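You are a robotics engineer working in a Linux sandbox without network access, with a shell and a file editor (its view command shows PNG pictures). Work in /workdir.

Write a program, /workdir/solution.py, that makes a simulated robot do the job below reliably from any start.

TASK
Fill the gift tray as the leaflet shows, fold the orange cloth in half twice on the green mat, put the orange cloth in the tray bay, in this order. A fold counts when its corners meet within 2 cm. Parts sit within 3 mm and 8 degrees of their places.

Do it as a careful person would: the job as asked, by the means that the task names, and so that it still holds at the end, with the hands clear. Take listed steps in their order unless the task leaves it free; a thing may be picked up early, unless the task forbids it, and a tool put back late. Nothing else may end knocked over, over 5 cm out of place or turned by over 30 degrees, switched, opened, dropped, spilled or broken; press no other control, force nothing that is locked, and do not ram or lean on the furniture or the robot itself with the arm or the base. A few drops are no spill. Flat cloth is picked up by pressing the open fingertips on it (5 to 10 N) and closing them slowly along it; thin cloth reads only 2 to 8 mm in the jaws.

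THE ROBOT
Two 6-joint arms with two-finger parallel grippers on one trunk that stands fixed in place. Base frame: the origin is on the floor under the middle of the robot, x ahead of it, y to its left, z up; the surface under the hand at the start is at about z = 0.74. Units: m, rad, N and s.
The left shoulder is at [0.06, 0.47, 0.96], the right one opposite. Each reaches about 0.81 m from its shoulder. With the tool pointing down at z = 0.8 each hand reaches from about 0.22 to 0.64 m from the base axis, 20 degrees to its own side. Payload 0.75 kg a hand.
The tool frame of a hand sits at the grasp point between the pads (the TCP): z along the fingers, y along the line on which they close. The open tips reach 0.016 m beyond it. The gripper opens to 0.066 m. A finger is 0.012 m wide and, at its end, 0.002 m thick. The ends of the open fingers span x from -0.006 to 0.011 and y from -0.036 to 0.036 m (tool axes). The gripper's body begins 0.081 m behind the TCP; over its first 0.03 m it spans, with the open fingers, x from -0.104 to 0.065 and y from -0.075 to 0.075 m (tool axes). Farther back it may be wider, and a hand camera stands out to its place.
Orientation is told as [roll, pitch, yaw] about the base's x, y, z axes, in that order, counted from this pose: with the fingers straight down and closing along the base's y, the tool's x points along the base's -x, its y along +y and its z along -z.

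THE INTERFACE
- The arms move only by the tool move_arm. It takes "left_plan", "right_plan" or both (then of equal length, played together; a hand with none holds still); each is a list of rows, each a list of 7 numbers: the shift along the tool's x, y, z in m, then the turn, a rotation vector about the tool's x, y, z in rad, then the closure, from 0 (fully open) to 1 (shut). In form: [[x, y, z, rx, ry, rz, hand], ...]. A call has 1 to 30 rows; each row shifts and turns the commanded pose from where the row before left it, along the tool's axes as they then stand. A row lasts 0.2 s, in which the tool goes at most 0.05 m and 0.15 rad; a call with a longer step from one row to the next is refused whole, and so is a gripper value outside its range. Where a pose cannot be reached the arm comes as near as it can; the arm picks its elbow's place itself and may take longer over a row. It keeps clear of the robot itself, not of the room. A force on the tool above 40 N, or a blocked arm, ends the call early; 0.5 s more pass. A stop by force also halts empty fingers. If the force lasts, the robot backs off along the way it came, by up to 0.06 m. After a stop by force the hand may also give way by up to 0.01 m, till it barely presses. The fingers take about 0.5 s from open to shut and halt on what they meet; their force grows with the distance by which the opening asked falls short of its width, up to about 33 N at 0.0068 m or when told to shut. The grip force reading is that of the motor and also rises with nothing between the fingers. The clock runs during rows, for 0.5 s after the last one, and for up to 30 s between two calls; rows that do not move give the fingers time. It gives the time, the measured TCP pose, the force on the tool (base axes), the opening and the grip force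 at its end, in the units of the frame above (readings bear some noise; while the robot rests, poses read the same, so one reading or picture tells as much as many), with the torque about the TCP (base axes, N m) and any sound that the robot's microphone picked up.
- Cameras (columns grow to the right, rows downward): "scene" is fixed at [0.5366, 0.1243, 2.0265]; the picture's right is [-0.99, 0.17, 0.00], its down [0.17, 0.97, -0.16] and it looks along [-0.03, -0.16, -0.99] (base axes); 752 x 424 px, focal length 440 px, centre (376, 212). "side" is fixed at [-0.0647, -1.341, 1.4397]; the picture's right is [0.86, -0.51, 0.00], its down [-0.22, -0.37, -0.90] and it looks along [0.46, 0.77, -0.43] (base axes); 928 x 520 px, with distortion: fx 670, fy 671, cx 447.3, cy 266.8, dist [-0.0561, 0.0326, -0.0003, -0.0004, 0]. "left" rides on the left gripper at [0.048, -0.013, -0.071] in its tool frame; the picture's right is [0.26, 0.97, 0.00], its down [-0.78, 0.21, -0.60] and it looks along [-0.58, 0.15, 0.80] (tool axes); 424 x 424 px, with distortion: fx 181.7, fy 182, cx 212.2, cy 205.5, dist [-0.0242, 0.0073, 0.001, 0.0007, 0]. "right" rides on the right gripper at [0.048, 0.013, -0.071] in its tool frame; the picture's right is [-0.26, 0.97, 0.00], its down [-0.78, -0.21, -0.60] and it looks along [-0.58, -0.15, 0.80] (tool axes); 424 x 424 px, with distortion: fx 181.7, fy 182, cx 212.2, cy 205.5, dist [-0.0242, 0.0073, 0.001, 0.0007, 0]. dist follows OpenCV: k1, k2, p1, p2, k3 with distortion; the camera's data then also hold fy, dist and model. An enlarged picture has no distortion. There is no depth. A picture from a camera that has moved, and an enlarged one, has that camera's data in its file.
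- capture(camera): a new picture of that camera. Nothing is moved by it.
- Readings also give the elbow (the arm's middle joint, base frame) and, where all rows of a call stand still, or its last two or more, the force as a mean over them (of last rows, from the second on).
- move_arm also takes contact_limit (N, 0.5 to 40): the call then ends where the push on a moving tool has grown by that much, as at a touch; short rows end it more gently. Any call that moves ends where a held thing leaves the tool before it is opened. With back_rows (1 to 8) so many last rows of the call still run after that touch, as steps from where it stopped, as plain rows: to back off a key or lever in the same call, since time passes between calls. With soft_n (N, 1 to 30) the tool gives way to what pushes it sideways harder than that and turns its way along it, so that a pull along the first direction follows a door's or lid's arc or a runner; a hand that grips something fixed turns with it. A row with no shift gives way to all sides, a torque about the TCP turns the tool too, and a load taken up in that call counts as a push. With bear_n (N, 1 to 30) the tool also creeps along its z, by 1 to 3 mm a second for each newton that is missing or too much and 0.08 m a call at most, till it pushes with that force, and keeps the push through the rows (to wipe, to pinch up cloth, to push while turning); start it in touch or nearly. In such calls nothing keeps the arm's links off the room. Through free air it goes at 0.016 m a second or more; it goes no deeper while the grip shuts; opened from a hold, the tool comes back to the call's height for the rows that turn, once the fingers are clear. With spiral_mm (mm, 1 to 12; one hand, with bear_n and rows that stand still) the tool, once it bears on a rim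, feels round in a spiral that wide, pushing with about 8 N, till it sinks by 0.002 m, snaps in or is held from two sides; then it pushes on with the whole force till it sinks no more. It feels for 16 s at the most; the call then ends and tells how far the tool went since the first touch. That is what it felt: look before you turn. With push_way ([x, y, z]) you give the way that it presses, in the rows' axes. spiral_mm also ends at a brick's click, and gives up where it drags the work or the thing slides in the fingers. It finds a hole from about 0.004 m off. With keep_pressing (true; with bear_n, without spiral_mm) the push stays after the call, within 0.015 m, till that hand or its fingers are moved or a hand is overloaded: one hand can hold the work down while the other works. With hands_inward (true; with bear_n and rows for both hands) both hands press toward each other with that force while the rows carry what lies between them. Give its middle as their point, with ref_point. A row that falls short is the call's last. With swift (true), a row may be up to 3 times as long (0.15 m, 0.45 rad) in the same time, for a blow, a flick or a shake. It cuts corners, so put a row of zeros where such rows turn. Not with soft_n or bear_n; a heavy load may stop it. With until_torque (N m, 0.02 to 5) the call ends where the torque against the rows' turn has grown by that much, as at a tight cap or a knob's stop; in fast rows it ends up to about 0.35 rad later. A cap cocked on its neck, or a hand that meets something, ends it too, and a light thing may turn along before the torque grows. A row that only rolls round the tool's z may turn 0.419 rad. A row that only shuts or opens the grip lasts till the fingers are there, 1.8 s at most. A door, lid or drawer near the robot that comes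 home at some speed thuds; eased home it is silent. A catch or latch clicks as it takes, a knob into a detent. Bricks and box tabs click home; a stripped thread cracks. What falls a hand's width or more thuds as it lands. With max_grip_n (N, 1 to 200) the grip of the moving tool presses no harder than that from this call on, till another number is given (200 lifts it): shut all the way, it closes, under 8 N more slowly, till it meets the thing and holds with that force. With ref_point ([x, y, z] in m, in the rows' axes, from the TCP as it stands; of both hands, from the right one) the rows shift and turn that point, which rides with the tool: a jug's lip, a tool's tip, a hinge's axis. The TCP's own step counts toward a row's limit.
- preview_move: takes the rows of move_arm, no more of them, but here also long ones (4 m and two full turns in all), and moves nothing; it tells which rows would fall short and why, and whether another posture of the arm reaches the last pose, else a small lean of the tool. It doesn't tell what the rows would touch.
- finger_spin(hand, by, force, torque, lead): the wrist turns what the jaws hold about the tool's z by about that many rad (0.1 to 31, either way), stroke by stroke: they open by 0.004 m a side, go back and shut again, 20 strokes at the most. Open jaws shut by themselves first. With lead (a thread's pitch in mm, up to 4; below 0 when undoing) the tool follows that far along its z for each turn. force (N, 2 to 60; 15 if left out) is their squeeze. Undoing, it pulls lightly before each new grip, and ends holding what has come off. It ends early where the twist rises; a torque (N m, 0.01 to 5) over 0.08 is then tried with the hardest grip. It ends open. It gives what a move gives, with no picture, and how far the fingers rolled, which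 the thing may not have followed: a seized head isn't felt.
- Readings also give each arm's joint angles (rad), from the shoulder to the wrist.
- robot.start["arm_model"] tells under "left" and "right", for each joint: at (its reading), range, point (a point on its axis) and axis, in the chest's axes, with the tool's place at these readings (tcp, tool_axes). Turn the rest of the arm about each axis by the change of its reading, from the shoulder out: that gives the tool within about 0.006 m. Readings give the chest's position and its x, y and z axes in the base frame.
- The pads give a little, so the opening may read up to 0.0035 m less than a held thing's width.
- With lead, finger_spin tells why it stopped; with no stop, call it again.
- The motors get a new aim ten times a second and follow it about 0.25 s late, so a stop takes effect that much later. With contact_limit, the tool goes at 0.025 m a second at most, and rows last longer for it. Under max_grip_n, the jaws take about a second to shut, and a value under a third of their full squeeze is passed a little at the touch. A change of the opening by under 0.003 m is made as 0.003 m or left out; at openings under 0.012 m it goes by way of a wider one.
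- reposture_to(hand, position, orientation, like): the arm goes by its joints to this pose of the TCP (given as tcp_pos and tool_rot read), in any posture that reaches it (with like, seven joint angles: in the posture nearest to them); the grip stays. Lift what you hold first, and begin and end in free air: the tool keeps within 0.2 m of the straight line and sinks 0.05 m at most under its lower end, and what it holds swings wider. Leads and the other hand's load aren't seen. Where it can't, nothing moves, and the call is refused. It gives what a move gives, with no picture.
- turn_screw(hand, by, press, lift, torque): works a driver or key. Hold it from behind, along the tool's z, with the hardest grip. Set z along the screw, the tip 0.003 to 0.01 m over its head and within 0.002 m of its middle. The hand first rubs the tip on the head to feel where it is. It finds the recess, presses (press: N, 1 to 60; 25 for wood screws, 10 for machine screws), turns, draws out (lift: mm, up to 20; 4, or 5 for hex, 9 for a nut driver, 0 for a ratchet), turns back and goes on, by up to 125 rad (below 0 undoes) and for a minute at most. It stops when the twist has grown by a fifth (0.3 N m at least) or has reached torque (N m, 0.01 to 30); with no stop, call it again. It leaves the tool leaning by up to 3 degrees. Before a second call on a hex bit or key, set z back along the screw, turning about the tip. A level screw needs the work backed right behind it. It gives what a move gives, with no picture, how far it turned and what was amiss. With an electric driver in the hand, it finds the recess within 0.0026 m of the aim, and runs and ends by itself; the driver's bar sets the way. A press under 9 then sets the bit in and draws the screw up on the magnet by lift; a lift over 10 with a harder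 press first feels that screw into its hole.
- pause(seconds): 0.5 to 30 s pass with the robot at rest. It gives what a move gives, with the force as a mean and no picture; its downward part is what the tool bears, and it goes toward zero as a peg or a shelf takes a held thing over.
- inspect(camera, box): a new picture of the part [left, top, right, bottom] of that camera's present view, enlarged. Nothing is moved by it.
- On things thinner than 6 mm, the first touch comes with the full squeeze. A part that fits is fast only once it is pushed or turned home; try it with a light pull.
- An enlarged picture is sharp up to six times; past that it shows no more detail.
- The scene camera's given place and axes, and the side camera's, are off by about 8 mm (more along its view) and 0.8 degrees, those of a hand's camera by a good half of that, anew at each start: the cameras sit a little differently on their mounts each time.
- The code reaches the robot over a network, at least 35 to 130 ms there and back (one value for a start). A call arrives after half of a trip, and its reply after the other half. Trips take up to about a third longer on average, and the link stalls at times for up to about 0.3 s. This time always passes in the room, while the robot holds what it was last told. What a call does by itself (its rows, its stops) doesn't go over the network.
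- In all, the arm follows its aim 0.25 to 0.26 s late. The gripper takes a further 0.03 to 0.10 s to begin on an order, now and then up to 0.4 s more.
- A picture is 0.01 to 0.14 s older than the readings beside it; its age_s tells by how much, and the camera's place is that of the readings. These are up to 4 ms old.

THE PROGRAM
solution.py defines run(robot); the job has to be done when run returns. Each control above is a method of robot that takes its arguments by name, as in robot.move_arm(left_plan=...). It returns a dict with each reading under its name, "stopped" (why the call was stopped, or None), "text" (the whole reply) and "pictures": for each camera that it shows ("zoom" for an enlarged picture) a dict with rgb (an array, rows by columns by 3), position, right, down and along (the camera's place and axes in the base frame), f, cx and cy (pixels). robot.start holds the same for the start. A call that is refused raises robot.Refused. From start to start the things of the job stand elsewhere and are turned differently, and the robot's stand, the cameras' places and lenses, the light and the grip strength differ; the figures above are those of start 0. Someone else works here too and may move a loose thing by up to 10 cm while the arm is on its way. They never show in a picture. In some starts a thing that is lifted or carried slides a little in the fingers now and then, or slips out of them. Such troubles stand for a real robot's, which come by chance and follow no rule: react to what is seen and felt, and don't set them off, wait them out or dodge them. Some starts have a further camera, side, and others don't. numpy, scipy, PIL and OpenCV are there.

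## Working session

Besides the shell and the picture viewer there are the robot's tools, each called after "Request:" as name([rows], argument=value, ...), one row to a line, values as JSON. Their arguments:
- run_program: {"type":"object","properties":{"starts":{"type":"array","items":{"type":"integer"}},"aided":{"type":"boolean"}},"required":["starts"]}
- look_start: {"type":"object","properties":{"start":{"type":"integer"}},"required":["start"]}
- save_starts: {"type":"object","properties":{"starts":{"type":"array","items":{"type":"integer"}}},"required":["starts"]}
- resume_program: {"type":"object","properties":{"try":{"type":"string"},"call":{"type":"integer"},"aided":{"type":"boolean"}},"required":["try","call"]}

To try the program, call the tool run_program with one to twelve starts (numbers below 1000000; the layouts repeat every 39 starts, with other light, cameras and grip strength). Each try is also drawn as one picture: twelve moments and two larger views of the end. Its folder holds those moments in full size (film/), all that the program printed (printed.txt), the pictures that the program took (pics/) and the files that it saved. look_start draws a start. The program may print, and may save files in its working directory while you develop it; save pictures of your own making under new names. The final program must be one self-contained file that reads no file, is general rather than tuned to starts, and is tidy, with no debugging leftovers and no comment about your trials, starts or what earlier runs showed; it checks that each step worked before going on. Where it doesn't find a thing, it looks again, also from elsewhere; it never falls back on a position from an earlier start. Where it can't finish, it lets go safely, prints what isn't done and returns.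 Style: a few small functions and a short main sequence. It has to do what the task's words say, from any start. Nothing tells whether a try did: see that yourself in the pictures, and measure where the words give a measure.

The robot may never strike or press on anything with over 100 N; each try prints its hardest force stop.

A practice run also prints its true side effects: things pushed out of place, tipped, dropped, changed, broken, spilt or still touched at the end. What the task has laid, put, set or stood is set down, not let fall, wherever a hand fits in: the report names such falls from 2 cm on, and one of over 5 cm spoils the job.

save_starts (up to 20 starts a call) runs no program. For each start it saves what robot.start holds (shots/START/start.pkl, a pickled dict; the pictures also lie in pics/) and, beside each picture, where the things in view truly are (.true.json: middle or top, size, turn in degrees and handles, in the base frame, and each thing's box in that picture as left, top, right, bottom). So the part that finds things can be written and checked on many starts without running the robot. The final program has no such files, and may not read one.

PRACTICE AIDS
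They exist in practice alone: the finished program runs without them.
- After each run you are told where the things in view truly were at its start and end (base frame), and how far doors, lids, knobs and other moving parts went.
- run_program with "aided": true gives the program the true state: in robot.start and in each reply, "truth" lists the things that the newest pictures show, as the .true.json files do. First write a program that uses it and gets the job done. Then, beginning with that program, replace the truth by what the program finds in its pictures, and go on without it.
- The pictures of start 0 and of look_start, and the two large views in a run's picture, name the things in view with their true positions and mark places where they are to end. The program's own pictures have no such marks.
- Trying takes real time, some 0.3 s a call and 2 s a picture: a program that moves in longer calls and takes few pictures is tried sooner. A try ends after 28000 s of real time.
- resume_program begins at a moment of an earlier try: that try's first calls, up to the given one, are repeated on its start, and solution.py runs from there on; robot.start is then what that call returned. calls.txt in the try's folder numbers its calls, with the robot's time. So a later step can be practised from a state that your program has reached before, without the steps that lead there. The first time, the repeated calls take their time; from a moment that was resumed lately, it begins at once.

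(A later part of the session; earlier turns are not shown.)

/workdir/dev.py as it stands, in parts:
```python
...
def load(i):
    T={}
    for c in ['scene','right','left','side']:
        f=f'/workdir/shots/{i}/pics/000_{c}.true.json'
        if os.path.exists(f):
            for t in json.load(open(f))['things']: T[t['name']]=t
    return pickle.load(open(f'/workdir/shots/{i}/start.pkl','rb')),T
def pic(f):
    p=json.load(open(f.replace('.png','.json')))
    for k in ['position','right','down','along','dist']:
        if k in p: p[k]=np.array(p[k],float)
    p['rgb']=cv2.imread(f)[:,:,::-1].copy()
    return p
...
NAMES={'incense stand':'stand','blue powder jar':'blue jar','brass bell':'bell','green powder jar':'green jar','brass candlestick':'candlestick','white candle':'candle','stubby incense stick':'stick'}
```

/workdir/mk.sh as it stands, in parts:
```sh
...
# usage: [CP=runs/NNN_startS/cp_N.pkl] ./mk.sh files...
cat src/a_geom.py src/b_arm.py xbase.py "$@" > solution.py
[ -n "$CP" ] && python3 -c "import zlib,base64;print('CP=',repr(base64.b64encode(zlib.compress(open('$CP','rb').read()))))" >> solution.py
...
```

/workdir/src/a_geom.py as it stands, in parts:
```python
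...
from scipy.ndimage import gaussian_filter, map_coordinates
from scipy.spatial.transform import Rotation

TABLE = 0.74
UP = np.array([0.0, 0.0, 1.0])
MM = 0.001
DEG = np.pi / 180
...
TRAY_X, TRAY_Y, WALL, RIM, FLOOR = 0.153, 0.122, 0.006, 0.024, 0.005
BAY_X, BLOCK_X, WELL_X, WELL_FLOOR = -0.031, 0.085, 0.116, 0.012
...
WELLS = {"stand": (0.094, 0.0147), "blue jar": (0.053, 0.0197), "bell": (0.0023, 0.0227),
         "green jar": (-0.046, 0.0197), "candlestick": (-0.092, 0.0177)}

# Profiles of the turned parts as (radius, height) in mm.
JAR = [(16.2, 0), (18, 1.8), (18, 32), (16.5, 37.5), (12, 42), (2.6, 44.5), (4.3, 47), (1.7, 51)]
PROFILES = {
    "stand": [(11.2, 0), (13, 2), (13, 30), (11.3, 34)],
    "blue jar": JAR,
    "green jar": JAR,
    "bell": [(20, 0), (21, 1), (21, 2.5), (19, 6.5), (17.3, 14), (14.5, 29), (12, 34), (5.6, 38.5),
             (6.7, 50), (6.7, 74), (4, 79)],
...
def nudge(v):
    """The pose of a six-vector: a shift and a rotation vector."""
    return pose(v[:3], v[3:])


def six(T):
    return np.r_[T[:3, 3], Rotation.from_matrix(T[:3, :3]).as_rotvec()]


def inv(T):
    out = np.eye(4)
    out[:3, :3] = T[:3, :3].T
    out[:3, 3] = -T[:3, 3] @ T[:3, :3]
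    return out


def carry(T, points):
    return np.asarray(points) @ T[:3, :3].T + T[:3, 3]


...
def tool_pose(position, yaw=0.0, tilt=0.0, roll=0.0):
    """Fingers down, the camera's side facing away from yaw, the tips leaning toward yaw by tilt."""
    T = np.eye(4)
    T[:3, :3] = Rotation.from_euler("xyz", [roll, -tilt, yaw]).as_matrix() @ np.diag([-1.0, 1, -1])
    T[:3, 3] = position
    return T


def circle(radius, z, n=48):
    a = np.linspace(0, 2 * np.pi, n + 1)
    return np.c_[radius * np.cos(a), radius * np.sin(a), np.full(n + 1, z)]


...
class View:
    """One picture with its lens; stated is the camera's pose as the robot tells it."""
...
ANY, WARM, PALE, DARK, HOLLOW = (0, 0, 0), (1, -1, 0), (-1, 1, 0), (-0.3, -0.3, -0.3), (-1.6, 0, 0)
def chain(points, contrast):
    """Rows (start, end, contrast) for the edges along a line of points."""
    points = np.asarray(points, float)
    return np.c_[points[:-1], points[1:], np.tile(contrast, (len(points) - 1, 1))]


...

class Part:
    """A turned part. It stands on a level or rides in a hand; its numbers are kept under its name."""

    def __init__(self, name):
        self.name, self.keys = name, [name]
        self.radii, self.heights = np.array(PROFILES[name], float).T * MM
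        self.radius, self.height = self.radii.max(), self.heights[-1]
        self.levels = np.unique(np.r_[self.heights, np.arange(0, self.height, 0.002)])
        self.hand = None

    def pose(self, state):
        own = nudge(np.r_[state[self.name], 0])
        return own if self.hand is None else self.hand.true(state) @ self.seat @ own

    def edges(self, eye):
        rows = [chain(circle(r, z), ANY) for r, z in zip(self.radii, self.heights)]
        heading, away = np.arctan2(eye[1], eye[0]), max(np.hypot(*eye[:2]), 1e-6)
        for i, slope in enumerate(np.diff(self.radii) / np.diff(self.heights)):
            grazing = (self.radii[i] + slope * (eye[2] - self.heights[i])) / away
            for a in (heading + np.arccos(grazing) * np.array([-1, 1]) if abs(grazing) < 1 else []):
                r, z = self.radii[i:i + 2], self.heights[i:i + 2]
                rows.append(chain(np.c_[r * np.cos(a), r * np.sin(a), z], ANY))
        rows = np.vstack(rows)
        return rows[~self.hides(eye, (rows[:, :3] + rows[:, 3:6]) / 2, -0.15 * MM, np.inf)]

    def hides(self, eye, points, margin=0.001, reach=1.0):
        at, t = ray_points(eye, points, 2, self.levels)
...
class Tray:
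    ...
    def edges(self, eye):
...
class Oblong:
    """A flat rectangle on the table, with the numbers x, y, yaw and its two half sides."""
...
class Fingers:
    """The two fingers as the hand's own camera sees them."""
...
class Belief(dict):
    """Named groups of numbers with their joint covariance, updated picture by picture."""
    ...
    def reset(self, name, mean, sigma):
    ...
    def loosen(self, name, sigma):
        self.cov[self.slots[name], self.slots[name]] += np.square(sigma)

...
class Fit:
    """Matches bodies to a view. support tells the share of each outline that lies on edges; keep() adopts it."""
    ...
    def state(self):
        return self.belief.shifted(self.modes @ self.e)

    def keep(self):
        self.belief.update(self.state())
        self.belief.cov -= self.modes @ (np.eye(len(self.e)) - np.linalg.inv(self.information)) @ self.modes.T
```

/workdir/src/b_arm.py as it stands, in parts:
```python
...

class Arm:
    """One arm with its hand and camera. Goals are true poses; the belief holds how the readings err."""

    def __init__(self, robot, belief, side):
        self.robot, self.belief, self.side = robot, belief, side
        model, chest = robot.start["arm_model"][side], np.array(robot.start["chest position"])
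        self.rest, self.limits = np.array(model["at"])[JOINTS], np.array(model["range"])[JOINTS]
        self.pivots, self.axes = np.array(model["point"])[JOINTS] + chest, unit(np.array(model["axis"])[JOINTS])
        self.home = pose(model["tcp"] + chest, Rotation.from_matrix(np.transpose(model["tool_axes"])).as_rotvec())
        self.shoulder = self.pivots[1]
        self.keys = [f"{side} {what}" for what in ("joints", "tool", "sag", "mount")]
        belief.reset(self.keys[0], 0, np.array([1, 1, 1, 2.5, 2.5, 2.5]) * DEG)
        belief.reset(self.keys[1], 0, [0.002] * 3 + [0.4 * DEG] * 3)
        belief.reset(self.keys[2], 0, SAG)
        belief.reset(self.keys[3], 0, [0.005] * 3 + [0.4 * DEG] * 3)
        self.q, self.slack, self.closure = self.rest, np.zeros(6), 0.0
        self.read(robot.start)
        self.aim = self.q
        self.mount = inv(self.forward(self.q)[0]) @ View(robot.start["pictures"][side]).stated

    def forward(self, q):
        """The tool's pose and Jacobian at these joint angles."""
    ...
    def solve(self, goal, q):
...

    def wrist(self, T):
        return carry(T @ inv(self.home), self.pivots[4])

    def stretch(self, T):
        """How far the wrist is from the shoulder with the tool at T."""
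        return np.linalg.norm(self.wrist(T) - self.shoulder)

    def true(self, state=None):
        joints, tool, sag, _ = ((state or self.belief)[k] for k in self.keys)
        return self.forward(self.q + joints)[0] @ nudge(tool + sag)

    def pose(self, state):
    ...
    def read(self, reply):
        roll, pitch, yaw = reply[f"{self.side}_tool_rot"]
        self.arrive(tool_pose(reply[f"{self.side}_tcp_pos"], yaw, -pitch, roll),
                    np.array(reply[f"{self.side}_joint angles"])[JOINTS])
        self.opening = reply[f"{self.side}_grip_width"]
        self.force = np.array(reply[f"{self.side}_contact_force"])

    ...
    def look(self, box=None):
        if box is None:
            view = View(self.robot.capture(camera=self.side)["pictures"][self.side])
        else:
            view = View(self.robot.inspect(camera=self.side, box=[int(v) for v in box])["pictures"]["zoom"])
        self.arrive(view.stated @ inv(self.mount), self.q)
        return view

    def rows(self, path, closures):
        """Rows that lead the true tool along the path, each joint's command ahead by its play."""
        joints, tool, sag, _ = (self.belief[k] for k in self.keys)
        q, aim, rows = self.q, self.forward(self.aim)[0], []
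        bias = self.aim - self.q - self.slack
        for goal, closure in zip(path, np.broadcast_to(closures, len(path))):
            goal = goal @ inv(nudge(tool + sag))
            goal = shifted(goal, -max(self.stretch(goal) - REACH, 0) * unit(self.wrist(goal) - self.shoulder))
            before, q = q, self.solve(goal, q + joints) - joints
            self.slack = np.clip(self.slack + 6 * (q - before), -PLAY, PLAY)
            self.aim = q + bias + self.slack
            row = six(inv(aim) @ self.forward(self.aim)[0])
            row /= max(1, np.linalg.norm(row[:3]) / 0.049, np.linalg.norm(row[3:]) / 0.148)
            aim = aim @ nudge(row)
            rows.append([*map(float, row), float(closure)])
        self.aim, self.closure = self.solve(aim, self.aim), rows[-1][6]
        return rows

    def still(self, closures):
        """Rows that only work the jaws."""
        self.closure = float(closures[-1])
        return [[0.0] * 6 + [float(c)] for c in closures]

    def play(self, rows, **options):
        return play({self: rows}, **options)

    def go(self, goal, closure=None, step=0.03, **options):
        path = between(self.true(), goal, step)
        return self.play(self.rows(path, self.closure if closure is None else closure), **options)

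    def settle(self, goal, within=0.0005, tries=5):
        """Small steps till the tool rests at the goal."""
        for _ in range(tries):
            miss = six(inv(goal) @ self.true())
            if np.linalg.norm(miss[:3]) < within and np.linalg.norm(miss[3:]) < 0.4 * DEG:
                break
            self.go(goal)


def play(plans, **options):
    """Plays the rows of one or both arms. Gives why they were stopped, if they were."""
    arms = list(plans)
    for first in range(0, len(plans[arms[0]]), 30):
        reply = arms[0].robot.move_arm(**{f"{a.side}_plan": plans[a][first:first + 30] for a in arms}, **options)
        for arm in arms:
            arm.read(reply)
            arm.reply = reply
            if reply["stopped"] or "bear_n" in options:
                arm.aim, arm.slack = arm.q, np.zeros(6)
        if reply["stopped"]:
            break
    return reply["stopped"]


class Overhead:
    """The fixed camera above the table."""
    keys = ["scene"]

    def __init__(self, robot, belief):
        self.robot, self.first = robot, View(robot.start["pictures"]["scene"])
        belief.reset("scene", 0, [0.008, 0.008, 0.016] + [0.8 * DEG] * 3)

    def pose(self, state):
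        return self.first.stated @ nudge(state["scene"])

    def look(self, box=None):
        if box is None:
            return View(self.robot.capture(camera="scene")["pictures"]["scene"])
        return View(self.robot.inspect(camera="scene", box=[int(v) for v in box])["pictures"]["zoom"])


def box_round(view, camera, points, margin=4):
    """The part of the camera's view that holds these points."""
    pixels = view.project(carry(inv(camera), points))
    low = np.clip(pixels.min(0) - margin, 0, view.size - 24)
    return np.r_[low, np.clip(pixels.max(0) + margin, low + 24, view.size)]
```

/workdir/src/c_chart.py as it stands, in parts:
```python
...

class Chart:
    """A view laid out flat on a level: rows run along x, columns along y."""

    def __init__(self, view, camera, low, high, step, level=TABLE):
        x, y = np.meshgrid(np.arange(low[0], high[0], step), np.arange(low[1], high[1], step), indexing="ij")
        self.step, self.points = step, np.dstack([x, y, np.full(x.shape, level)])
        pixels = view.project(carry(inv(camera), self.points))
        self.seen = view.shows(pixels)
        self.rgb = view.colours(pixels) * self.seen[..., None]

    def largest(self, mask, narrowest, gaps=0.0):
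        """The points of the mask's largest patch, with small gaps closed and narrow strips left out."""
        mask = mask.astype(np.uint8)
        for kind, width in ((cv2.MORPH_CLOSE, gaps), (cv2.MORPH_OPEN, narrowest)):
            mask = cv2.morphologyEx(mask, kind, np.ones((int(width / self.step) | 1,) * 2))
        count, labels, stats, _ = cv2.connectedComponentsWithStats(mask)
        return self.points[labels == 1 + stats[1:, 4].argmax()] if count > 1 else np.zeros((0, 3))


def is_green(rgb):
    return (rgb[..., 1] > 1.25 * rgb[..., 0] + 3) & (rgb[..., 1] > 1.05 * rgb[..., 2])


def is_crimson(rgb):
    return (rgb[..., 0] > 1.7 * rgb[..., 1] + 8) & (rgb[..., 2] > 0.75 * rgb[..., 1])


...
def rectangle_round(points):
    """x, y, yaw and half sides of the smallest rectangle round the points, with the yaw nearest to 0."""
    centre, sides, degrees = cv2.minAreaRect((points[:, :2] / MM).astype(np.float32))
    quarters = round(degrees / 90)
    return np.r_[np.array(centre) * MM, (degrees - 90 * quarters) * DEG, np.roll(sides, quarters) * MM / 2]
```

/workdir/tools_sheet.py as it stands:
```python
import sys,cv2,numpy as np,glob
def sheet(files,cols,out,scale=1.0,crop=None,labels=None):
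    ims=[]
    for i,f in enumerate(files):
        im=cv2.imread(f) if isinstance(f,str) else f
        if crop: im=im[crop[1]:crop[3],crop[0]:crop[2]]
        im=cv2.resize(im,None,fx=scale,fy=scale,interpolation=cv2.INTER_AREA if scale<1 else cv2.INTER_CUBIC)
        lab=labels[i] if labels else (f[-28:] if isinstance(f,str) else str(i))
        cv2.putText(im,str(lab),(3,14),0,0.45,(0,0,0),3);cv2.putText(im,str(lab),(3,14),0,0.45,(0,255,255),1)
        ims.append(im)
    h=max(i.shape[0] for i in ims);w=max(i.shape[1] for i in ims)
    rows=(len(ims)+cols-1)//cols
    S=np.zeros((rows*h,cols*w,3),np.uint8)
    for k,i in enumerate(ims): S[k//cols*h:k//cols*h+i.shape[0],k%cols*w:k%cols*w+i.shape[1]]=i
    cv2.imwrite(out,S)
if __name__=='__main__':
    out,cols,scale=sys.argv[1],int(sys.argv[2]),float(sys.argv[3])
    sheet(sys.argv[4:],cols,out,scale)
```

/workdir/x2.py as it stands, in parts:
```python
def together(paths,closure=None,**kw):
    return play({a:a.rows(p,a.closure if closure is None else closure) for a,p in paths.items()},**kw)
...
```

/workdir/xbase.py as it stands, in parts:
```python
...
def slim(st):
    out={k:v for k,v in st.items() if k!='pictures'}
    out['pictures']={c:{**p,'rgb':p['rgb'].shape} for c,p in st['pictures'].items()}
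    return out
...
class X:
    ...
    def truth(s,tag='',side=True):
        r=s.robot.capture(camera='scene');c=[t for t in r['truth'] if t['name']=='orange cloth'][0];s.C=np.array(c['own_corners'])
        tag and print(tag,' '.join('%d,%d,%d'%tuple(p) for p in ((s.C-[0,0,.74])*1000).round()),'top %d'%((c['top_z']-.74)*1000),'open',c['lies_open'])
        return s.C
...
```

```bash
cd /workdir; mkdir -p old; cp -r src old/src1; python3 - <<'E'
s=open('src/a_geom.py').read()
s=s.replace('''# Profiles of the turned parts''','''# For each part that goes into another: which one, and how high in it its foot rests.
SOCKETS = {"stick": ("stand", 0.018), "candle": ("candlestick", 0.030)}

# Profiles of the turned parts''')
s=s.replace('''def circle(radius''','''TIP = pose((0.0035, 0, 0.017))


def tip_pose(position, yaw=0.0, tilt=0.0, roll=0.0):
    """The tool's pose with the middle between its fingertips at position."""
    return tool_pose(position, yaw, tilt, roll) @ inv(TIP)


def stance(T):
    """The fingertips' position, yaw, tilt and roll of a tool pose."""
    roll, pitch, yaw = Rotation.from_matrix(T[:3, :3] * (-1, 1, -1)).as_euler("xyz")
    return np.r_[(T @ TIP)[:3, 3], yaw, -pitch, roll]


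def shifted(T, by):
    return pose(by) @ T


def circle(radius''')
a=s.index('class Part:');b=s.index('    def edges(self, eye):\n        rows = [chain(circle(r, z), ANY)')
s=s[:a]+'''class Part:
    """A turned part on the table, or riding on a carrier: the fingers, the tray or another part."""

    def __init__(self, name):
        self.name, self.keys, self.carrier, self.seat = name, [name], None, None
        self.radii, self.heights = np.array(PROFILES[name], float).T * MM
        self.radius, self.height = self.radii.max(), self.heights[-1]
        self.levels = np.unique(np.r_[self.heights, np.arange(0, self.height, 0.002)])

    def put(self, belief, carrier, seat, sigma):
        self.carrier, self.seat = carrier, seat
        self.keys = [self.name] + (carrier.keys if carrier else [])
        belief.reset(self.name, 0, sigma)

    def pose(self, state):
        own = self.seat @ nudge(np.r_[state[self.name], 0])
        return self.carrier.pose(state) @ own if self.carrier else own

'''+s[b:]
open('src/a_geom.py','w').write(s)

s=open('src/b_arm.py').read()
a=s.index('SAG =');b=s.index('class Arm:')
s=s[:a]+'''SAG = np.array([0.0012] * 3 + [0.3 * DEG] * 3)
JAWS, REACH = 0.066, 0.597


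def between(start, goal, step=0.03, count=1):
    """Tool poses that take the fingertips straight to goal and ease into it. The yaw never passes the back."""
    a, b = stance(start), stance(goal)
    steps = max(np.linalg.norm((b - a)[:3]) / step, np.linalg.norm((b - a)[3:]) / 0.12)
    shares = np.linspace(0, 1, int(max(count, np.ceil(steps))) + 1)[1:]
    eased = np.r_[shares[:-1], 1 - shares[0] / 3, 1] if step > 0.02 else shares
    return [tip_pose(s[:3], *s[3:]) for s in a + eased[:, None] * (b - a)]


'''+s[b:]
s=s.replace('''("joints", "tool", "sag", "mount")]''','''("joints", "tool", "sag", "mount", "base")]''')
s=s.replace('''        self.q, self.slack, self.closure =''','''        belief.reset(self.keys[4], 0, [0.004, 0.004, 0.003])
        self.fingers = Fingers(self)
        self.q, self.slack, self.closure =''')
s=s.replace('''        joints, tool, sag, _ = ((state or self.belief)[k] for k in self.keys)
        return self.forward(self.q + joints)[0] @ nudge(tool + sag)
''','''        joints, tool, sag, _, base = ((state or self.belief)[k] for k in self.keys)
        return shifted(self.forward(self.q + joints)[0] @ nudge(tool + sag), base)

    def tip(self):
        return (self.true() @ TIP)[:3, 3]
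''')
s=s.replace('''        joints, tool, sag, _ = (self.belief[k] for k in self.keys)''','''        joints, tool, sag, _, base = (self.belief[k] for k in self.keys)''')
s=s.replace('''            goal = goal @ inv(nudge(tool + sag))''','''            goal = shifted(goal, -base) @ inv(nudge(tool + sag))''')
a=s.index('    def settle');b=s.index('def play(plans')
s=s[:a]+'''    def follow(self, path, closure=None, **options):
        return self.play(self.rows(path, self.closure if closure is None else closure), **options)

    def work_jaws(self, opening, rows=3, **options):
        return self.play(self.still(np.linspace(self.closure, 1 - opening / JAWS, rows + 1)[1:]), **options)

    def come_down(self, goal, rise=0.012):
        """Rises and comes down on the goal, as small steps from rest make the joints stick and jump."""
        return self.follow([shifted(goal, UP * rise * share) for share in (1, 1, 0.5, 0)])


'''+s[b:]
a=s.index('    def go(self');b=s.index('    def follow')
s=s[:a]+'''    def go(self, goal, closure=None, step=0.03, **options):
        return self.follow(between(self.true(), goal, step), closure, **options)

'''+s[b:]
s=s.replace('''class Overhead:''','''def together(goals, closure=None, step=0.03):
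    """Takes both arms to their goals in the same time."""
    count = max(len(between(arm.true(), goal, step)) for arm, goal in goals.items())
    return play({arm: arm.rows(between(arm.true(), goal, step, count), arm.closure if closure is None else closure)
                 for arm, goal in goals.items()})


class Overhead:''')
open('src/b_arm.py','w').write(s)

s=open('src/c_chart.py').read()
s=s.replace('''        self.step, self.points = step,''','''        self.step, self.eye, self.points = step, camera[:3, 3],''')
s=s.replace('''def is_green''','''    def tints(self):
        """The logs of red to green and of blue to green, counted from those of the mat."""
        logs = np.log(self.rgb + 8)
        tints = logs[..., ::2] - logs[..., 1:2]
        return (tints - np.median(tints[is_green(self.rgb)], 0)) * self.seen[..., None]

    def likeness(self, part, tile=40):
        """For each point, how much the picture looks as if the part stood there (up to 1)."""
        tints, reach = self.tints(), int(0.07 / self.step)
        own = np.exp(-((tints - TINTS[part.name]) ** 2).sum(-1) / 0.25)
        own *= np.clip(np.linalg.norm(tints, axis=-1) / 0.15 - 0.7, 0, 1)
        out, own = np.zeros(own.shape), np.pad(own, reach).astype(np.float32)
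        grid = np.moveaxis(np.mgrid[-reach:reach + 1, -reach:reach + 1], 0, -1) * self.step
        for i, j in np.ndindex(*np.ceil(np.array(out.shape) / tile).astype(int)):
            rows, columns = slice(i * tile, (i + 1) * tile), slice(j * tile, (j + 1) * tile)
            window = own[i * tile:(i + 1) * tile + 2 * reach, j * tile:(j + 1) * tile + 2 * reach]
            if window[reach // 2:-reach // 2, reach // 2:-reach // 2].max() > 0.5:
                away = self.points[rows, columns].mean((0, 1)) - self.eye
                gap = np.full(grid.shape[:2], 1.0)
                for z in part.levels[::2]:
                    grown = away[2] / (away[2] + z)
                    radius = np.interp(z, part.heights, part.radii) * grown
                    gap = np.minimum(gap, np.hypot(*np.moveaxis(grid - away[:2] * (grown - 1), -1, 0)) - radius)
                inside, ring = gap < 0, (gap > 1.5 * MM) & (gap < 5 * MM)
                shape = (inside / inside.sum() - ring / ring.sum()).astype(np.float32)
                out[rows, columns] = cv2.matchTemplate(window, shape, cv2.TM_CCORR)
        return out


def is_green''').replace('''else np.zeros((0, 3))


    def tints''','''else np.zeros((0, 3))

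    def tints''')
s=s.replace('''class Chart:''','''TINTS = {"stand": (0.68, 0.12), "blue jar": (0.0, 1.0), "bell": (0.63, -0.68), "green jar": (-0.4, -0.3),
         "candlestick": (0.72, -0.68), "candle": (0.5, 0.27), "stick": (0.68, -0.1)}


class Chart:''')
s+='''

def spot_parts(chart, parts, taken):
    """Where the parts stand in a chart, the clearest first. Places that are taken are (point, radius)."""
    maps, found = {part: chart.likeness(part) for part in parts}, {}
    while maps:
        for part, likeness in maps.items():
            for point, radius in taken:
                likeness[np.linalg.norm(chart.points[..., :2] - point[:2], axis=-1) < 0.8 * (radius + part.radius)] = 0
        part = max(maps, key=lambda p: maps[p].max())
        likeness = maps.pop(part)
        if likeness.max() > 0.42:
            found[part] = chart.points.reshape(-1, 3)[likeness.argmax()]
            taken = [(found[part], part.radius)]
    return found
'''
open('src/c_chart.py','w').write(s)
E
cat > tmp/q.py <<'E'
import sys,time;sys.path.insert(0,'.')
from dev import *
exec(open('src/a_geom.py').read()+open('src/b_arm.py').read()+open('src/c_chart.py').read())
np.set_printoptions(suppress=True,linewidth=250,precision=2)
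parts=[Part(n) for n in PROFILES]
for d in sorted(glob.glob('runs/065*')):
    v=View(pic(d+'/pics/003_zoom.png'));k=pickle.load(open(d+'/cam.pkl','rb'));y=k['tray'][1];s,T=load(int(d.split('start')[1]))
    t=time.time();c=Chart(v,k['cam'],(.2,y-.2),(.75,y+.45),.0015);F=spot_parts(c,parts,[]);t=time.time()-t
    tt=np.array(T['red-lined gift tray']['centre'][:2]);R=pose(rotvec=UP*k['tray'][2]);out=[]
    for n,p in NAMES.items():
        P=[q for q in parts if q.name==p][0];xy=carry(R,np.r_[np.array(T[n]['centre'][:2])-tt,0])+np.r_[k['tray'][:2],TABLE]
        L=c.likeness(P);near=np.linalg.norm(c.points-xy,axis=-1)<.02
        out.append('%s %.1f %.2f/%.2f'%(p[:7],np.linalg.norm(F[P]-xy)*1e3 if P in F else -1,L[near].max(),L[~near].max()))
    print(d[9:],'%.1fs'%t,' | '.join(out))
E
python3 tmp/q.py
```

```text
start12 0.9s stand 1.0 0.90/0.67 | blue ja 0.9 0.78/0.18 | bell 1.9 0.68/0.66 | green j 1.8 0.73/0.18 | candles 1.5 0.81/0.51 | candle 0.4 0.87/0.50 | stick 0.5 0.89/0.62
start16 0.9s stand 1.2 0.85/0.57 | blue ja 1.2 0.78/0.21 | bell 0.4 0.73/0.53 | green j 0.6 0.73/0.19 | candles 1.6 0.66/0.66 | candle 0.8 0.69/0.49 | stick 0.5 0.83/0.49
start19 1.0s stand 0.9 0.84/0.68 | blue ja 1.8 0.74/0.14 | bell 0.9 0.64/0.62 | green j 3.5 0.69/0.11 | candles 0.7 0.76/0.65 | candle 0.7 0.83/0.47 | stick 1.5 0.81/0.57
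start24 0.9s stand 0.9 0.90/0.74 | blue ja 1.0 0.77/0.17 | bell 0.7 0.68/0.50 | green j 0.8 0.73/0.25 | candles 2.3 0.64/0.53 | candle 0.4 0.87/0.49 | stick 0.9 0.91/0.55
start26 0.9s stand 1.1 0.90/0.71 | blue ja 0.6 0.76/0.15 | bell 1.5 0.66/0.61 | green j 1.8 0.75/0.12 | candles 1.8 0.82/0.62 | candle 0.8 0.80/0.52 | stick 1.2 0.85/0.56
start36 1.0s stand 0.8 0.89/0.69 | blue ja 1.1 0.75/0.14 | bell 0.6 0.71/0.63 | green j 0.4 0.73/0.20 | candles 1.6 0.79/0.55 | candle 1.6 0.91/0.53 | stick 1.2 0.93/0.59
start4 0.9s stand 1.0 0.90/0.70 | blue ja 0.8 0.74/0.15 | bell 1.2 0.70/0.62 | green j 2.4 0.70/0.13 | candles 1.1 0.70/0.64 | candle 0.5 0.84/0.46 | stick 1.0 0.86/0.59
start8 1.0s stand 0.6 0.88/0.66 | blue ja 0.9 0.74/0.15 | bell 0.8 0.66/0.53 | green j 2.0 0.66/0.12 | candles 0.3 0.64/0.64 | candle 0.9 0.90/0.49 | stick 1.0 0.87/0.46
```

```bash
cd /workdir; python3 - <<'E'
s=open('src/c_chart.py').read()
s=s.replace('''        own = np.exp(-((tints - TINTS[part.name]) ** 2).sum(-1) / 0.25)
''','''        own = np.minimum(np.exp(0.7 - ((tints - TINTS[part.name]) ** 2).sum(-1) / 0.25), 1)
''')
s=s.replace('''inside, ring = gap < 0, (gap > 1.5 * MM) & (gap < 5 * MM)''','''inside, ring = (gap < 0) * np.where(gap > -3 * MM, 3, 1), (gap > MM) & (gap < 3.5 * MM)''')
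open('src/c_chart.py','w').write(s)
E
python3 tmp/q.py
```

```text
start12 1.1s stand 67.2 0.75/0.85 | blue ja 0.9 0.81/0.17 | bell 1.9 0.84/0.72 | green j 1.8 0.76/0.13 | candles 1.5 0.78/0.53 | candle 66.8 0.56/0.54 | stick 1.2 0.83/0.59
start16 1.1s stand 199.6 0.57/0.65 | blue ja 1.2 0.77/0.17 | bell 0.4 0.83/0.53 | green j 0.6 0.77/0.14 | candles 1.6 0.66/0.56 | candle 204.6 0.48/0.51 | stick 1.5 0.54/0.53
start19 1.2s stand 157.9 0.59/0.90 | blue ja 1.8 0.74/0.14 | bell 0.9 0.71/0.67 | green j 5.0 0.68/0.11 | candles 0.7 0.66/0.55 | candle 156.8 0.58/0.46 | stick 1.5 0.70/0.63
start24 1.1s stand 218.2 0.74/0.75 | blue ja 1.0 0.83/0.14 | bell 0.7 0.82/0.54 | green j 0.8 0.76/0.18 | candles 2.3 0.67/0.56 | candle 213.3 0.68/0.48 | stick 0.9 0.72/0.57
start26 1.2s stand 157.6 0.78/0.90 | blue ja 0.6 0.80/0.12 | bell 1.5 0.73/0.64 | green j 1.8 0.79/0.11 | candles 1.8 0.75/0.43 | candle 157.3 0.53/0.57 | stick 498.6 0.58/0.61
start36 1.3s stand 0.8 0.78/0.73 | blue ja 1.1 0.84/0.14 | bell 0.6 0.85/0.69 | green j 0.4 0.79/0.16 | candles 1.6 0.87/0.58 | candle 0.2 0.80/0.63 | stick 1.2 0.87/0.58
start4 1.2s stand 226.8 0.71/0.87 | blue ja 0.8 0.74/0.12 | bell 1.2 0.80/0.70 | green j 2.4 0.71/0.11 | candles 0.4 0.61/0.57 | candle 226.9 0.56/0.47 | stick 1.2 0.66/0.60
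start8 1.2s stand 142.4 0.69/0.81 | blue ja 2.1 0.77/0.12 | bell 0.8 0.77/0.56 | green j 0.6 0.67/0.09 | candles 1.9 0.64/0.65 | candle 138.3 0.74/0.46 | stick 1.0 0.78/0.57
```

```bash
cd /workdir; python3 - <<'E'
s=open('src/c_chart.py').read()
s=s.replace('''        own = np.minimum(np.exp(0.7 - ((tints - TINTS[part.name]) ** 2).sum(-1) / 0.25), 1)
''','''        own = np.exp(-((tints - TINTS[part.name]) ** 2).sum(-1) / 0.25)
''')
s=s.replace('''inside, ring = (gap < 0) * np.where(gap > -3 * MM, 3, 1), (gap > MM) & (gap < 3.5 * MM)''','''inside, ring = gap < 0, (gap > MM) & (gap < 4.5 * MM)''')
a=s.index('def spot_parts')
s=s[:a]+'''def spot_parts(chart, parts, taken):
    """Where the parts stand in a chart: the clearest spots, shared out so that all fit best."""
    points = chart.points.reshape(-1, 3)
    maps = np.array([chart.likeness(part).ravel() for part in parts])
    for point in taken:
        maps[:, np.linalg.norm((points - point)[:, :2], axis=1) < 0.024] = 0
    scores, places = [], []
    for _ in range(len(parts) + 3):
        away = np.linalg.norm(points - points[maps.max(0).argmax()], axis=1)
        scores.append(maps[:, away < 0.012].max(1))
        places.append(points[away < 0.012][maps[:, away < 0.012].argmax(1)])
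        maps[:, away < 0.022] = 0
    spots, owners = linear_sum_assignment(np.square(scores), maximize=True)
    return {parts[j]: places[i][j] for i, j in zip(spots, owners) if scores[i][j] > 0.45}
'''
open('src/c_chart.py','w').write(s)
s=open('src/a_geom.py').read()
s=s.replace('from scipy.spatial','from scipy.optimize import linear_sum_assignment\nfrom scipy.spatial')
open('src/a_geom.py','w').write(s)
E
python3 tmp/q.py | cut -c1-190
cat > src/d_bench.py <<'E'


# ---------------------------------------------------------------- the table and all that is on it

PARKED = {"left": tool_pose((0.25, 0.45, 1.0), -30 * DEG), "right": tool_pose((0.24, -0.62, 1.02))}
ON_TABLE = [0.05, 0.05, 1e-4, 1e-3, 1e-3]


class Trouble(Exception):
    """A step that could not be done."""


class Bench:
    """The robot, what it believes, and its ways of looking."""

    def __init__(self, robot):
        self.robot, self.belief = robot, Belief()
        self.left, self.right = self.arms = [Arm(robot, self.belief, side) for side in ("left", "right")]
        self.overhead = Overhead(robot, self.belief)
        self.tray, self.mat = Tray(), Oblong("mat", PALE, 0)
        self.parts = {name: Part(name) for name in PROFILES}
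        self.leaflet = None
        for arm in self.arms:
            Fit(self.belief, View(robot.start["pictures"][arm.side]), arm, [arm.fingers]).keep()

    def where(self, body):
        return body.pose(self.belief)

    def known(self):
        return [part for part in self.parts.values() if part.seat is not None]

    def park(self, *arms):
        together({arm: shifted(arm.true(), UP * max(TABLE + 0.17 - arm.tip()[2], 0)) for arm in arms}, step=0.045)
        together({arm: PARKED[arm.side] for arm in arms}, step=0.045)

    def from_above(self, low, high, step, level=TABLE):
        """An enlarged overhead view of this stretch of the table, and its chart."""
        camera = self.overhead.pose(self.belief)
        corners = [(x, y, level) for x in (low[0], high[0]) for y in (low[1], high[1])]
        view = self.overhead.look(box_round(self.overhead.first, camera, corners))
        return view, Chart(view, camera, low, high, step, level)

    def survey(self):
        """Finds the tray, the mat, the leaflet and the loose parts from above."""
        view = self.overhead.look()
        chart = Chart(view, self.overhead.pose(self.belief), (0.15, -0.85), (1.0, 0.85), 0.004)
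        lining = chart.largest(is_crimson(chart.rgb), 0.036, 0.012)
        green = chart.largest(is_green(chart.rgb), 0.02)
        if min(len(lining), len(green)) < 200:
            raise Trouble("the tray and the mat were not found")
        if "mat" not in self.belief:
            self.belief.reset("mat", rectangle_round(green), [0.05, 0.05, 0.1, 0.02, 0.02])
        if "tray" not in self.belief or Fit(self.belief, view, self.overhead, [self.tray]).support[self.tray] < 0.45:
            self.belief.reset("tray", rectangle_round(lining)[:3], [0.05, 0.05, 0.1])
        Fit(self.belief, view, self.overhead, [self.tray, self.mat], [self.tray], search=0).keep()
        self.find_leaflet(chart)
        if any(part.carrier is None for part in self.parts.values()):
            y = self.belief["tray"][1]
            self.find_parts(self.overhead, *self.from_above((0.19, y - 0.15), (0.75, y + 0.42), 0.0015))

    def find_leaflet(self, chart):
        """Notes the near edge of the leaflet's foot as x for each y."""
        on_mat = (abs(carry(inv_any(self.where(self.mat)), chart.points)[..., :2]) < 0.96).all(-1)
        pale = np.linalg.norm(chart.tints() - TINTS["candle"], axis=-1) < 0.3
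        card = chart.largest(pale & on_mat & (chart.points[..., 0] > self.belief["tray"][0] + 0.18), 0.02, 0.03)
        ys = np.arange(-0.9, 0.9, 0.01)
        self.leaflet = ys, np.array([card[abs(card[:, 1] - y) < 0.03, 0].min(initial=1.0) for y in ys])

    def find_parts(self, camera, view, chart):
        loose = [part for part in self.parts.values() if part.carrier is None]
        found = spot_parts(chart, loose, [self.where(p)[:3, 3] for p in self.known() if p.carrier is not None])
        for part in loose:
            part.seat = None
        for part, point in found.items():
            in_bay = (abs(carry(inv(self.where(self.tray)), point)[:2] - (BAY_X, 0)) < TRAY_Y).all()
            part.put(self.belief, None, pose(point + UP * FLOOR * in_bay), ON_TABLE)
        bodies = self.known() + [self.tray]
        Fit(self.belief, view, camera, bodies + [self.mat], bodies, search=0).keep()

    def sight(self, arm, bodies=None):
        """Looks through the hand's camera and refines all that it sees. Gives the bodies that are not as believed."""
        view = arm.look()
        solid = [self.tray, arm.fingers] + self.known()
        bodies = (solid if bodies is None else bodies) + [self.mat]
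        fit = Fit(self.belief, view, arm, bodies, solid)
        amiss = [b for b in bodies if fit.counts[b] > 15 and fit.support[b] < 0.35 and b not in (self.mat, arm.fingers)]
        if amiss:
            fit = Fit(self.belief, view, arm, [b for b in bodies if b not in amiss], solid)
        fit.keep()
        self.last = view, fit
        return amiss
E
sed -i 's/inv_any(/np.linalg.inv(/' src/d_bench.py
cat > src/e_parts.py <<'E'


# ---------------------------------------------------------------- picking and placing

# How far above each part's foot the fingertips take it, and its width there.
GRIPS = {"stand": (0.019, 0.026), "blue jar": (0.020, 0.036), "green jar": (0.020, 0.036), "bell": (0.056, 0.0134),
         "candlestick": (0.031, 0.026), "candle": (0.028, 0.020), "stick": (0.021, 0.012)}
PLATFORM_X = 0.176


def hand_points(opening):
    """Points on the fingers, the gripper's body and the camera, in the tool's frame."""
    levels = [-0.081, -0.045, -0.028, -0.015, 0.017]
    points = [(x, side * (opening / 2 + y), z) for z in np.linspace(-0.081, 0.017, 15) for side in (-1, 1)
              for x in np.linspace(np.interp(z, levels, [-0.026, -0.023, -0.017, -0.0125, -0.004]),
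                                   np.interp(z, levels, [0.026, 0.025, 0.019, 0.015, 0.01]), 3)
              for y in np.linspace(0, np.interp(z, levels, [0.042, 0.042, 0.031, 0.015, 0.002]), 3)]
    points += [(x, y, -0.081) for x in np.linspace(-0.104, 0.065, 11) for y in np.linspace(-0.075, 0.075, 10)]
    points += [(-0.13, y, z) for y in (-0.04, 0, 0.04) for z in (-0.11, -0.16)]
    points += [(x, y, -0.06) for x in (0.035, 0.055, 0.07) for y in (-0.035, 0, 0.035)]
    return np.array(points)


def clearance(bench, points, spared=()):
    """How far the points are from the robot's platform, the leaflet, the tray and the parts."""
    x, y, height = (points - UP * TABLE).T
    beside = abs(carry(inv(bench.where(bench.tray)), points)[:, :2]) - (TRAY_X, TRAY_Y)
    gaps = [x - PLATFORM_X + 0.01, (np.interp(y, *bench.leaflet) + 0.5 * height - x) * 0.9 - 0.005]
    if bench.tray not in spared:
        gaps.append(np.maximum(beside.max(1), (height - RIM) * 2))
    for part in bench.known():
        if part not in spared:
            way = points - bench.where(part)[:3, 3]
            widest = np.maximum.accumulate(part.radii[::-1])[::-1]
            out = np.hypot(way[:, 0], way[:, 1]) - np.interp(way[:, 2], part.heights, widest)
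            gaps.append(np.where(way[:, 2] > part.height, np.hypot(np.maximum(out, 0), way[:, 2] - part.height), out))
    return np.min(gaps)


def ease(bench, T, opening, spared):
    """How well the right hand can work at this pose: room round it, less what strains the arm. Under 0 is bad."""
    arm = bench.right
    q = arm.solve(T, arm.comfortable(T))
    strain = max(arm.stretch(shifted(T, UP * 0.04)) - 0.57, 0) + max(25 * DEG - q[4], 0) * 0.05
    strain += max(abs(q[5]) - 155 * DEG, 0) * 0.05 + np.linalg.norm((arm.forward(q)[0] - T)[:3, 3])
    return min(clearance(bench, carry(T, hand_points(opening)), spared), 0.014) - strain * 0.7


def home_of(bench, part):
    """What the part goes into, its seat there, and how deep the hole is."""
    if part.name in WELLS:
        return bench.tray, pose((WELL_X, WELLS[part.name][0], WELL_FLOOR)), RIM - WELL_FLOOR
    name, height = SOCKETS[part.name]
    return bench.parts[name], pose(UP * height), bench.parts[name].height - height


def placing_yaw(bench, part, tilt):
    """The best way to face when setting the part in its place, and its merit."""
    holder, seat, _ = home_of(bench, part)
    (height, width), foot = GRIPS[part.name], (bench.where(holder) @ seat)[:3, 3]
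    inward = -np.sign(foot[1] - bench.belief["tray"][1])
    merits = {yaw: ease(bench, tip_pose(foot + UP * height, yaw, tilt), width + 0.01, (part, holder))
              + 0.001 * inward * np.sin(yaw) for yaw in np.arange(-105, 106, 15) * DEG}
    return max(merits.items(), key=lambda item: item[1])


def plan_grasp(bench, part):
    """The yaw and tilt with the most room for the fingers, both at the part and at its place."""
    height, width = GRIPS[part.name]
    point, merits = bench.where(part)[:3, 3] + UP * height, {}
    for tilt in np.array([0, -10, 10, 18, 26, 34]) * DEG:
        later, there = placing_yaw(bench, part, tilt)
        for yaw in np.arange(-120, 151, 15) * DEG:
            here = ease(bench, tip_pose(point, yaw, tilt), width + 0.016, (part,))
            merits[yaw, tilt] = min(here, there) + 0.3 * (here + there) - 0.006 * abs(tilt) - 0.0004 * abs(yaw - later)
    return max(merits, key=merits.get)


def travel(bench, goal, part=None, closure=None):
    """Takes the right hand up, across and down to goal, no higher than it and the held part need."""
    arm, start = bench.right, bench.right.true()
    points = hand_points(JAWS if part is None else arm.opening)
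    if part is not None:
        points = np.vstack([points, carry(inv(start) @ bench.where(part), circle(part.radius, 0, 12))])
    for level in TABLE + np.arange(0.04, 0.2, 0.015):
        a, b = (shifted(T, UP * max(level - (T @ TIP)[2, 3], 0)) for T in (start, goal))
        if min(clearance(bench, carry(T, points), (part,)) for T in between(a, b, 0.015)) > 0.014:
            break
    path = between(start, a, 0.02) + between(a, b, 0.04) + between(b, goal, 0.02)
    return arm.follow(path, closure)


def home_in(bench, goal, within, tries=4):
    """Looks and corrects till the fingertips are over the pose that goal() gives. Gives what is amiss."""
    for left in range(tries, -1, -1):
        amiss = bench.sight(bench.right)
        if amiss or not left or np.linalg.norm((bench.right.tip() - (goal() @ TIP)[:3, 3])[:2]) < within:
            return amiss
        bench.right.come_down(goal())


def pick(bench, part):
    """Takes the part from the table. Tells whether it is in the fingers."""
    arm, (height, width) = bench.right, GRIPS[part.name]
    yaw, tilt = plan_grasp(bench, part)

    def above(level):
        return tip_pose(bench.where(part)[:3, 3] + UP * level, yaw, tilt)

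    travel(bench, above(part.height + 0.05), closure=1 - (width + 0.016) / JAWS)
    if bench.sight(arm):
        return False
    arm.go(above(part.height + 0.005), step=0.015)
    if home_in(bench, lambda: above(part.height + 0.005), 0.002):
        return False
    arm.go(above(height), step=0.008)
    if home_in(bench, lambda: above(height), 0.0016, 3):
        return False
    arm.work_jaws(width - 0.004, 5)
    arm.work_jaws(0, 2)
    if abs(arm.opening - width) > 0.0045:
        arm.work_jaws(width + 0.016)
        return False
    seat = inv(arm.true()) @ pose(bench.where(part)[:3, 3], UP * yaw)
    seat[1, 3] = 0
    part.put(bench.belief, arm.fingers, seat, IN_HAND)
    return True


IN_HAND = np.array([0.0015, 0.0007, 0.0015, 1 * DEG, 2 * DEG])


def place(bench, part):
    """Sets the held part into its place. Tells whether it sits there."""
    arm, (holder, seat, depth) = bench.right, home_of(bench, part)
    yaw, _ = placing_yaw(bench, part, stance(arm.true())[4])

    def above(level):
        foot = (bench.where(holder) @ seat)[:3, 3] + UP * level
        return pose(foot, UP * yaw) @ inv(bench.where(part)) @ arm.true()

    travel(bench, above(depth + 0.025), part)
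    if bench.sight(arm):
        return False
    arm.go(above(depth + 0.006), step=0.008)
    for _ in range(4):
        if home_in(bench, lambda: above(depth + 0.006), 0.001):
            return False
        arm.follow([above(depth + 0.018)] * 2 + [above(z) for z in np.linspace(depth + 0.012, -0.001, 6)])
        bench.belief.loosen(part.name, IN_HAND)
        bench.sight(arm)
        off = (inv(bench.where(holder) @ seat) @ bench.where(part))[:3, 3]
        print("  down", part.name, (off / MM).round(1), arm.force)
        if off[2] < 0.004:
            break
        arm.go(above(depth + 0.006), step=0.008)
    arm.work_jaws(GRIPS[part.name][1] + 0.011, 4)
    part.put(bench.belief, holder, seat, [0.001, 0.001, 0.001, 1 * DEG, 1 * DEG])
    arm.go(shifted(arm.true(), UP * (part.height - GRIPS[part.name][0] + 0.02)), step=0.01)
    return part not in bench.sight(arm)
E
python3 - <<'E'
s=open('/workdir/src/b_arm.py').read()
s=s.replace('''    def wrist(self, T):''','''    def comfortable(self, T):
        """Joint angles from which solve finds the elbow-up posture for T."""
        heading = np.arctan2(*(self.wrist(T) - self.shoulder)[1::-1])
        return np.array([heading, 0.45, 1.5, 0, 1.2, heading - stance(T)[3]])

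    def wrist(self, T):''')
open('/workdir/src/b_arm.py','w').write(s)
E
cat > dbg.py <<'E'


import pickle,time
np.set_printoptions(suppress=True,linewidth=200)
NAMES={'incense stand':'stand','blue powder jar':'blue jar','brass bell':'bell','green powder jar':'green jar','brass candlestick':'candlestick','white candle':'candle','stubby incense stick':'stick'}
def draw(view,fit,scale=1):
    im=cv2.resize(view.rgb[:,:,::-1],None,fx=scale,fy=scale,interpolation=cv2.INTER_CUBIC)
    ok=getattr(fit,'on_edge',np.zeros(len(fit.outline.pixels),bool))
    for u,o in zip(fit.outline.pixels,ok): cv2.circle(im,tuple(((u*scale-.5)*16).astype(int)),12,(255,255,0) if o else (255,0,255),-1,cv2.LINE_AA,4)
    return im
class Counted:
    def __init__(s,robot,start=None,n=0): s._r=robot;s.start=start or robot.start;s.n=n;s.Refused=robot.Refused;s.truth={t['name']:t for t in robot.start.get('truth',[])}
    def __getattr__(s,k):
        if k.startswith('__'): raise AttributeError(k)
        f=getattr(s._r,k)
        def g(**kw):
            s.n+=1;r=f(**kw);s.truth.update({t['name']:t for t in r.get('truth',[])})
            if r.get('stopped'): log('STOP',r['stopped'][:200])
            return r
        return g
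    def __getstate__(s): return dict(n=s.n)
    def __setstate__(s,d): s.__dict__.update(d)
LOG=open('log.txt','w');ROBOT=None
def log(*a): print(ROBOT.n,*a,file=LOG,flush=True)
def nm(b): return getattr(b,'name',None) or (b.keys[0] if b.keys else 'fing')
_sight=Bench.sight
def sight(s,arm,*a,**k):
    before=arm.true();out=_sight(s,arm,*a,**k);v,F=s.last;d=six(inv(before)@arm.true());s.last=None
    cv2.imwrite('fit%03d.jpg'%ROBOT.n,draw(v,F,1.5))
    log('sight',arm.side[0],' '.join('%s%.1f(%d)'%(nm(b)[:7],F.support[b],F.counts[b]) for b in F.support if F.counts[b]),'d',(d[:3]*1e3).round(1),(d[3:]/DEG).round(1),'tip',(arm.tip()*1e3).round(1),'AMISS '+str([nm(b) for b in out]) if out else '')
    return out
Bench.sight=sight
def cp(bench,tag=''):
    """state for a resumed try"""
    import copy
    first=bench.overhead.first;slim=copy.copy(first);slim.rgb=slim.smooth=None;bench.overhead.first=slim
    reps=[a.__dict__.pop('reply',None) for a in bench.arms]
    import io
    class P(pickle.Pickler):
        def persistent_id(s,o): return o.__name__ if isinstance(o,type) and o.__name__ in globals() and globals()[o.__name__] is o and o.__module__==Bench.__module__ else None
        def reducer_override(s,o):
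            if type(o).__module__==Bench.__module__ and not isinstance(o,type):
                return (type(o).__new__ if False else __import__('copyreg')._reconstructor,(type(o),dict if isinstance(o,dict) else object,{} if isinstance(o,dict) else None),dict(n=o.n) if isinstance(o,Counted) else o.__dict__,None,iter(o.items()) if isinstance(o,dict) else None)
            return NotImplemented
    with open('cp_%d.pkl'%ROBOT.n,'wb') as f: P(f).dump(bench)
    bench.overhead.first=first;log('checkpoint',tag)
    for a,r in zip(bench.arms,reps): a.reply=r
def begin(robot):
    global ROBOT
    if 'CP' not in globals():
        ROBOT=Counted(robot);return Bench(ROBOT)
    import base64,zlib,io
    class U(pickle.Unpickler):
        def persistent_load(s,k): return globals()[k]
    bench=U(io.BytesIO(zlib.decompress(base64.b64decode(CP)))).load();ROBOT=bench.robot
    ROBOT.__init__(robot,n=ROBOT.n);return bench
E
cat > y3.py <<'E'
def run(robot):
    b=begin(robot);b.park(*b.arms);b.survey();print('found',len(b.known()))
    x,y=b.belief['tray'][:2]
    for p,yaw,tilt in(((.32,y,.93),0,10),((.38,y+.17,.9),60,0)):
        b.right.go(tool_pose(p,yaw*DEG,tilt*DEG),step=.045);b.sight(b.right)
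    for name in('stand','blue jar','candlestick','green jar','bell','stick','candle'):
        part=b.parts[name];cp(b,name);t=time.time();g=plan_grasp(b,part);log(name,np.round(np.array(g)/DEG),time.time()-t)
        for k in range(3):
            if pick(b,part): break
            print(name,'not picked');b.park(b.right);b.survey()
        else: return
        print(name,np.round(np.array(g)/DEG),b.right.opening,place(b,part),ROBOT.n)
    b.park(b.right);cp(b,'filled');b.from_above((x,y-.13),(x+.2,y+.13),.01)
E
cat > mk.sh <<'E'
#!/bin/bash
# usage: [CP=runs/NNN_startS/cp_N.pkl] ./mk.sh files...   (debug build)
cat src/[a-y]_*.py dbg.py "$@" > solution.py
[ -n "$CP" ] && python3 -c "import zlib,base64;print('CP=',repr(base64.b64encode(zlib.compress(open('$CP','rb').read()))))" >> solution.py
python3 -m py_compile solution.py
E
./mk.sh y3.py
```

```text
start12 0.9s stand 1.0 0.86/0.67 | blue ja 0.9 0.75/0.17 | bell 1.9 0.68/0.66 | green j 1.8 0.72/0.17 | candles 1.5 0.79/0.48 | candle 0.4 0.76/0.46 | stick 0.5 0.85/0.58
start16 0.9s stand 1.2 0.78/0.55 | blue ja 1.2 0.75/0.22 | bell 0.4 0.73/0.50 | green j 0.6 0.73/0.19 | candles 1.6 0.62/0.61 | candle 2.1 0.63/0.46 | stick 0.5 0.76/0.46
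start19 1.0s stand 0.9 0.76/0.68 | blue ja 1.8 0.71/0.13 | bell 0.9 0.63/0.62 | green j 3.5 0.69/0.12 | candles 0.7 0.72/0.60 | candle 0.7 0.75/0.44 | stick 1.5 0.77/0.59
start24 0.9s stand 0.9 0.86/0.72 | blue ja 1.0 0.76/0.15 | bell 0.7 0.67/0.48 | green j 0.8 0.72/0.24 | candles 2.3 0.61/0.51 | candle 0.4 0.80/0.48 | stick 0.9 0.85/0.51
start26 1.0s stand 1.1 0.86/0.70 | blue ja 0.6 0.74/0.13 | bell 1.5 0.66/0.61 | green j 1.8 0.74/0.13 | candles 1.8 0.79/0.57 | candle 2.3 0.71/0.48 | stick 1.2 0.80/0.54
start36 1.1s stand 0.8 0.84/0.67 | blue ja 1.1 0.74/0.14 | bell 0.6 0.70/0.63 | green j 0.4 0.72/0.18 | candles 1.6 0.77/0.54 | candle 0.2 0.85/0.50 | stick 1.2 0.90/0.57
start4 1.0s stand 1.0 0.84/0.69 | blue ja 0.8 0.72/0.13 | bell 1.2 0.69/0.61 | green j 2.4 0.70/0.12 | candles 1.1 0.66/0.60 | candle 0.5 0.78/0.43 | stick 1.0 0.79/0.56
start8 1.0s stand 1.0 0.82/0.65 | blue ja 2.1 0.72/0.13 | bell 0.8 0.66/0.53 | green j 2.0 0.65/0.11 | candles 1.9 0.63/0.62 | candle 0.9 0.83/0.45 | stick 1.0 0.83/0.44
```

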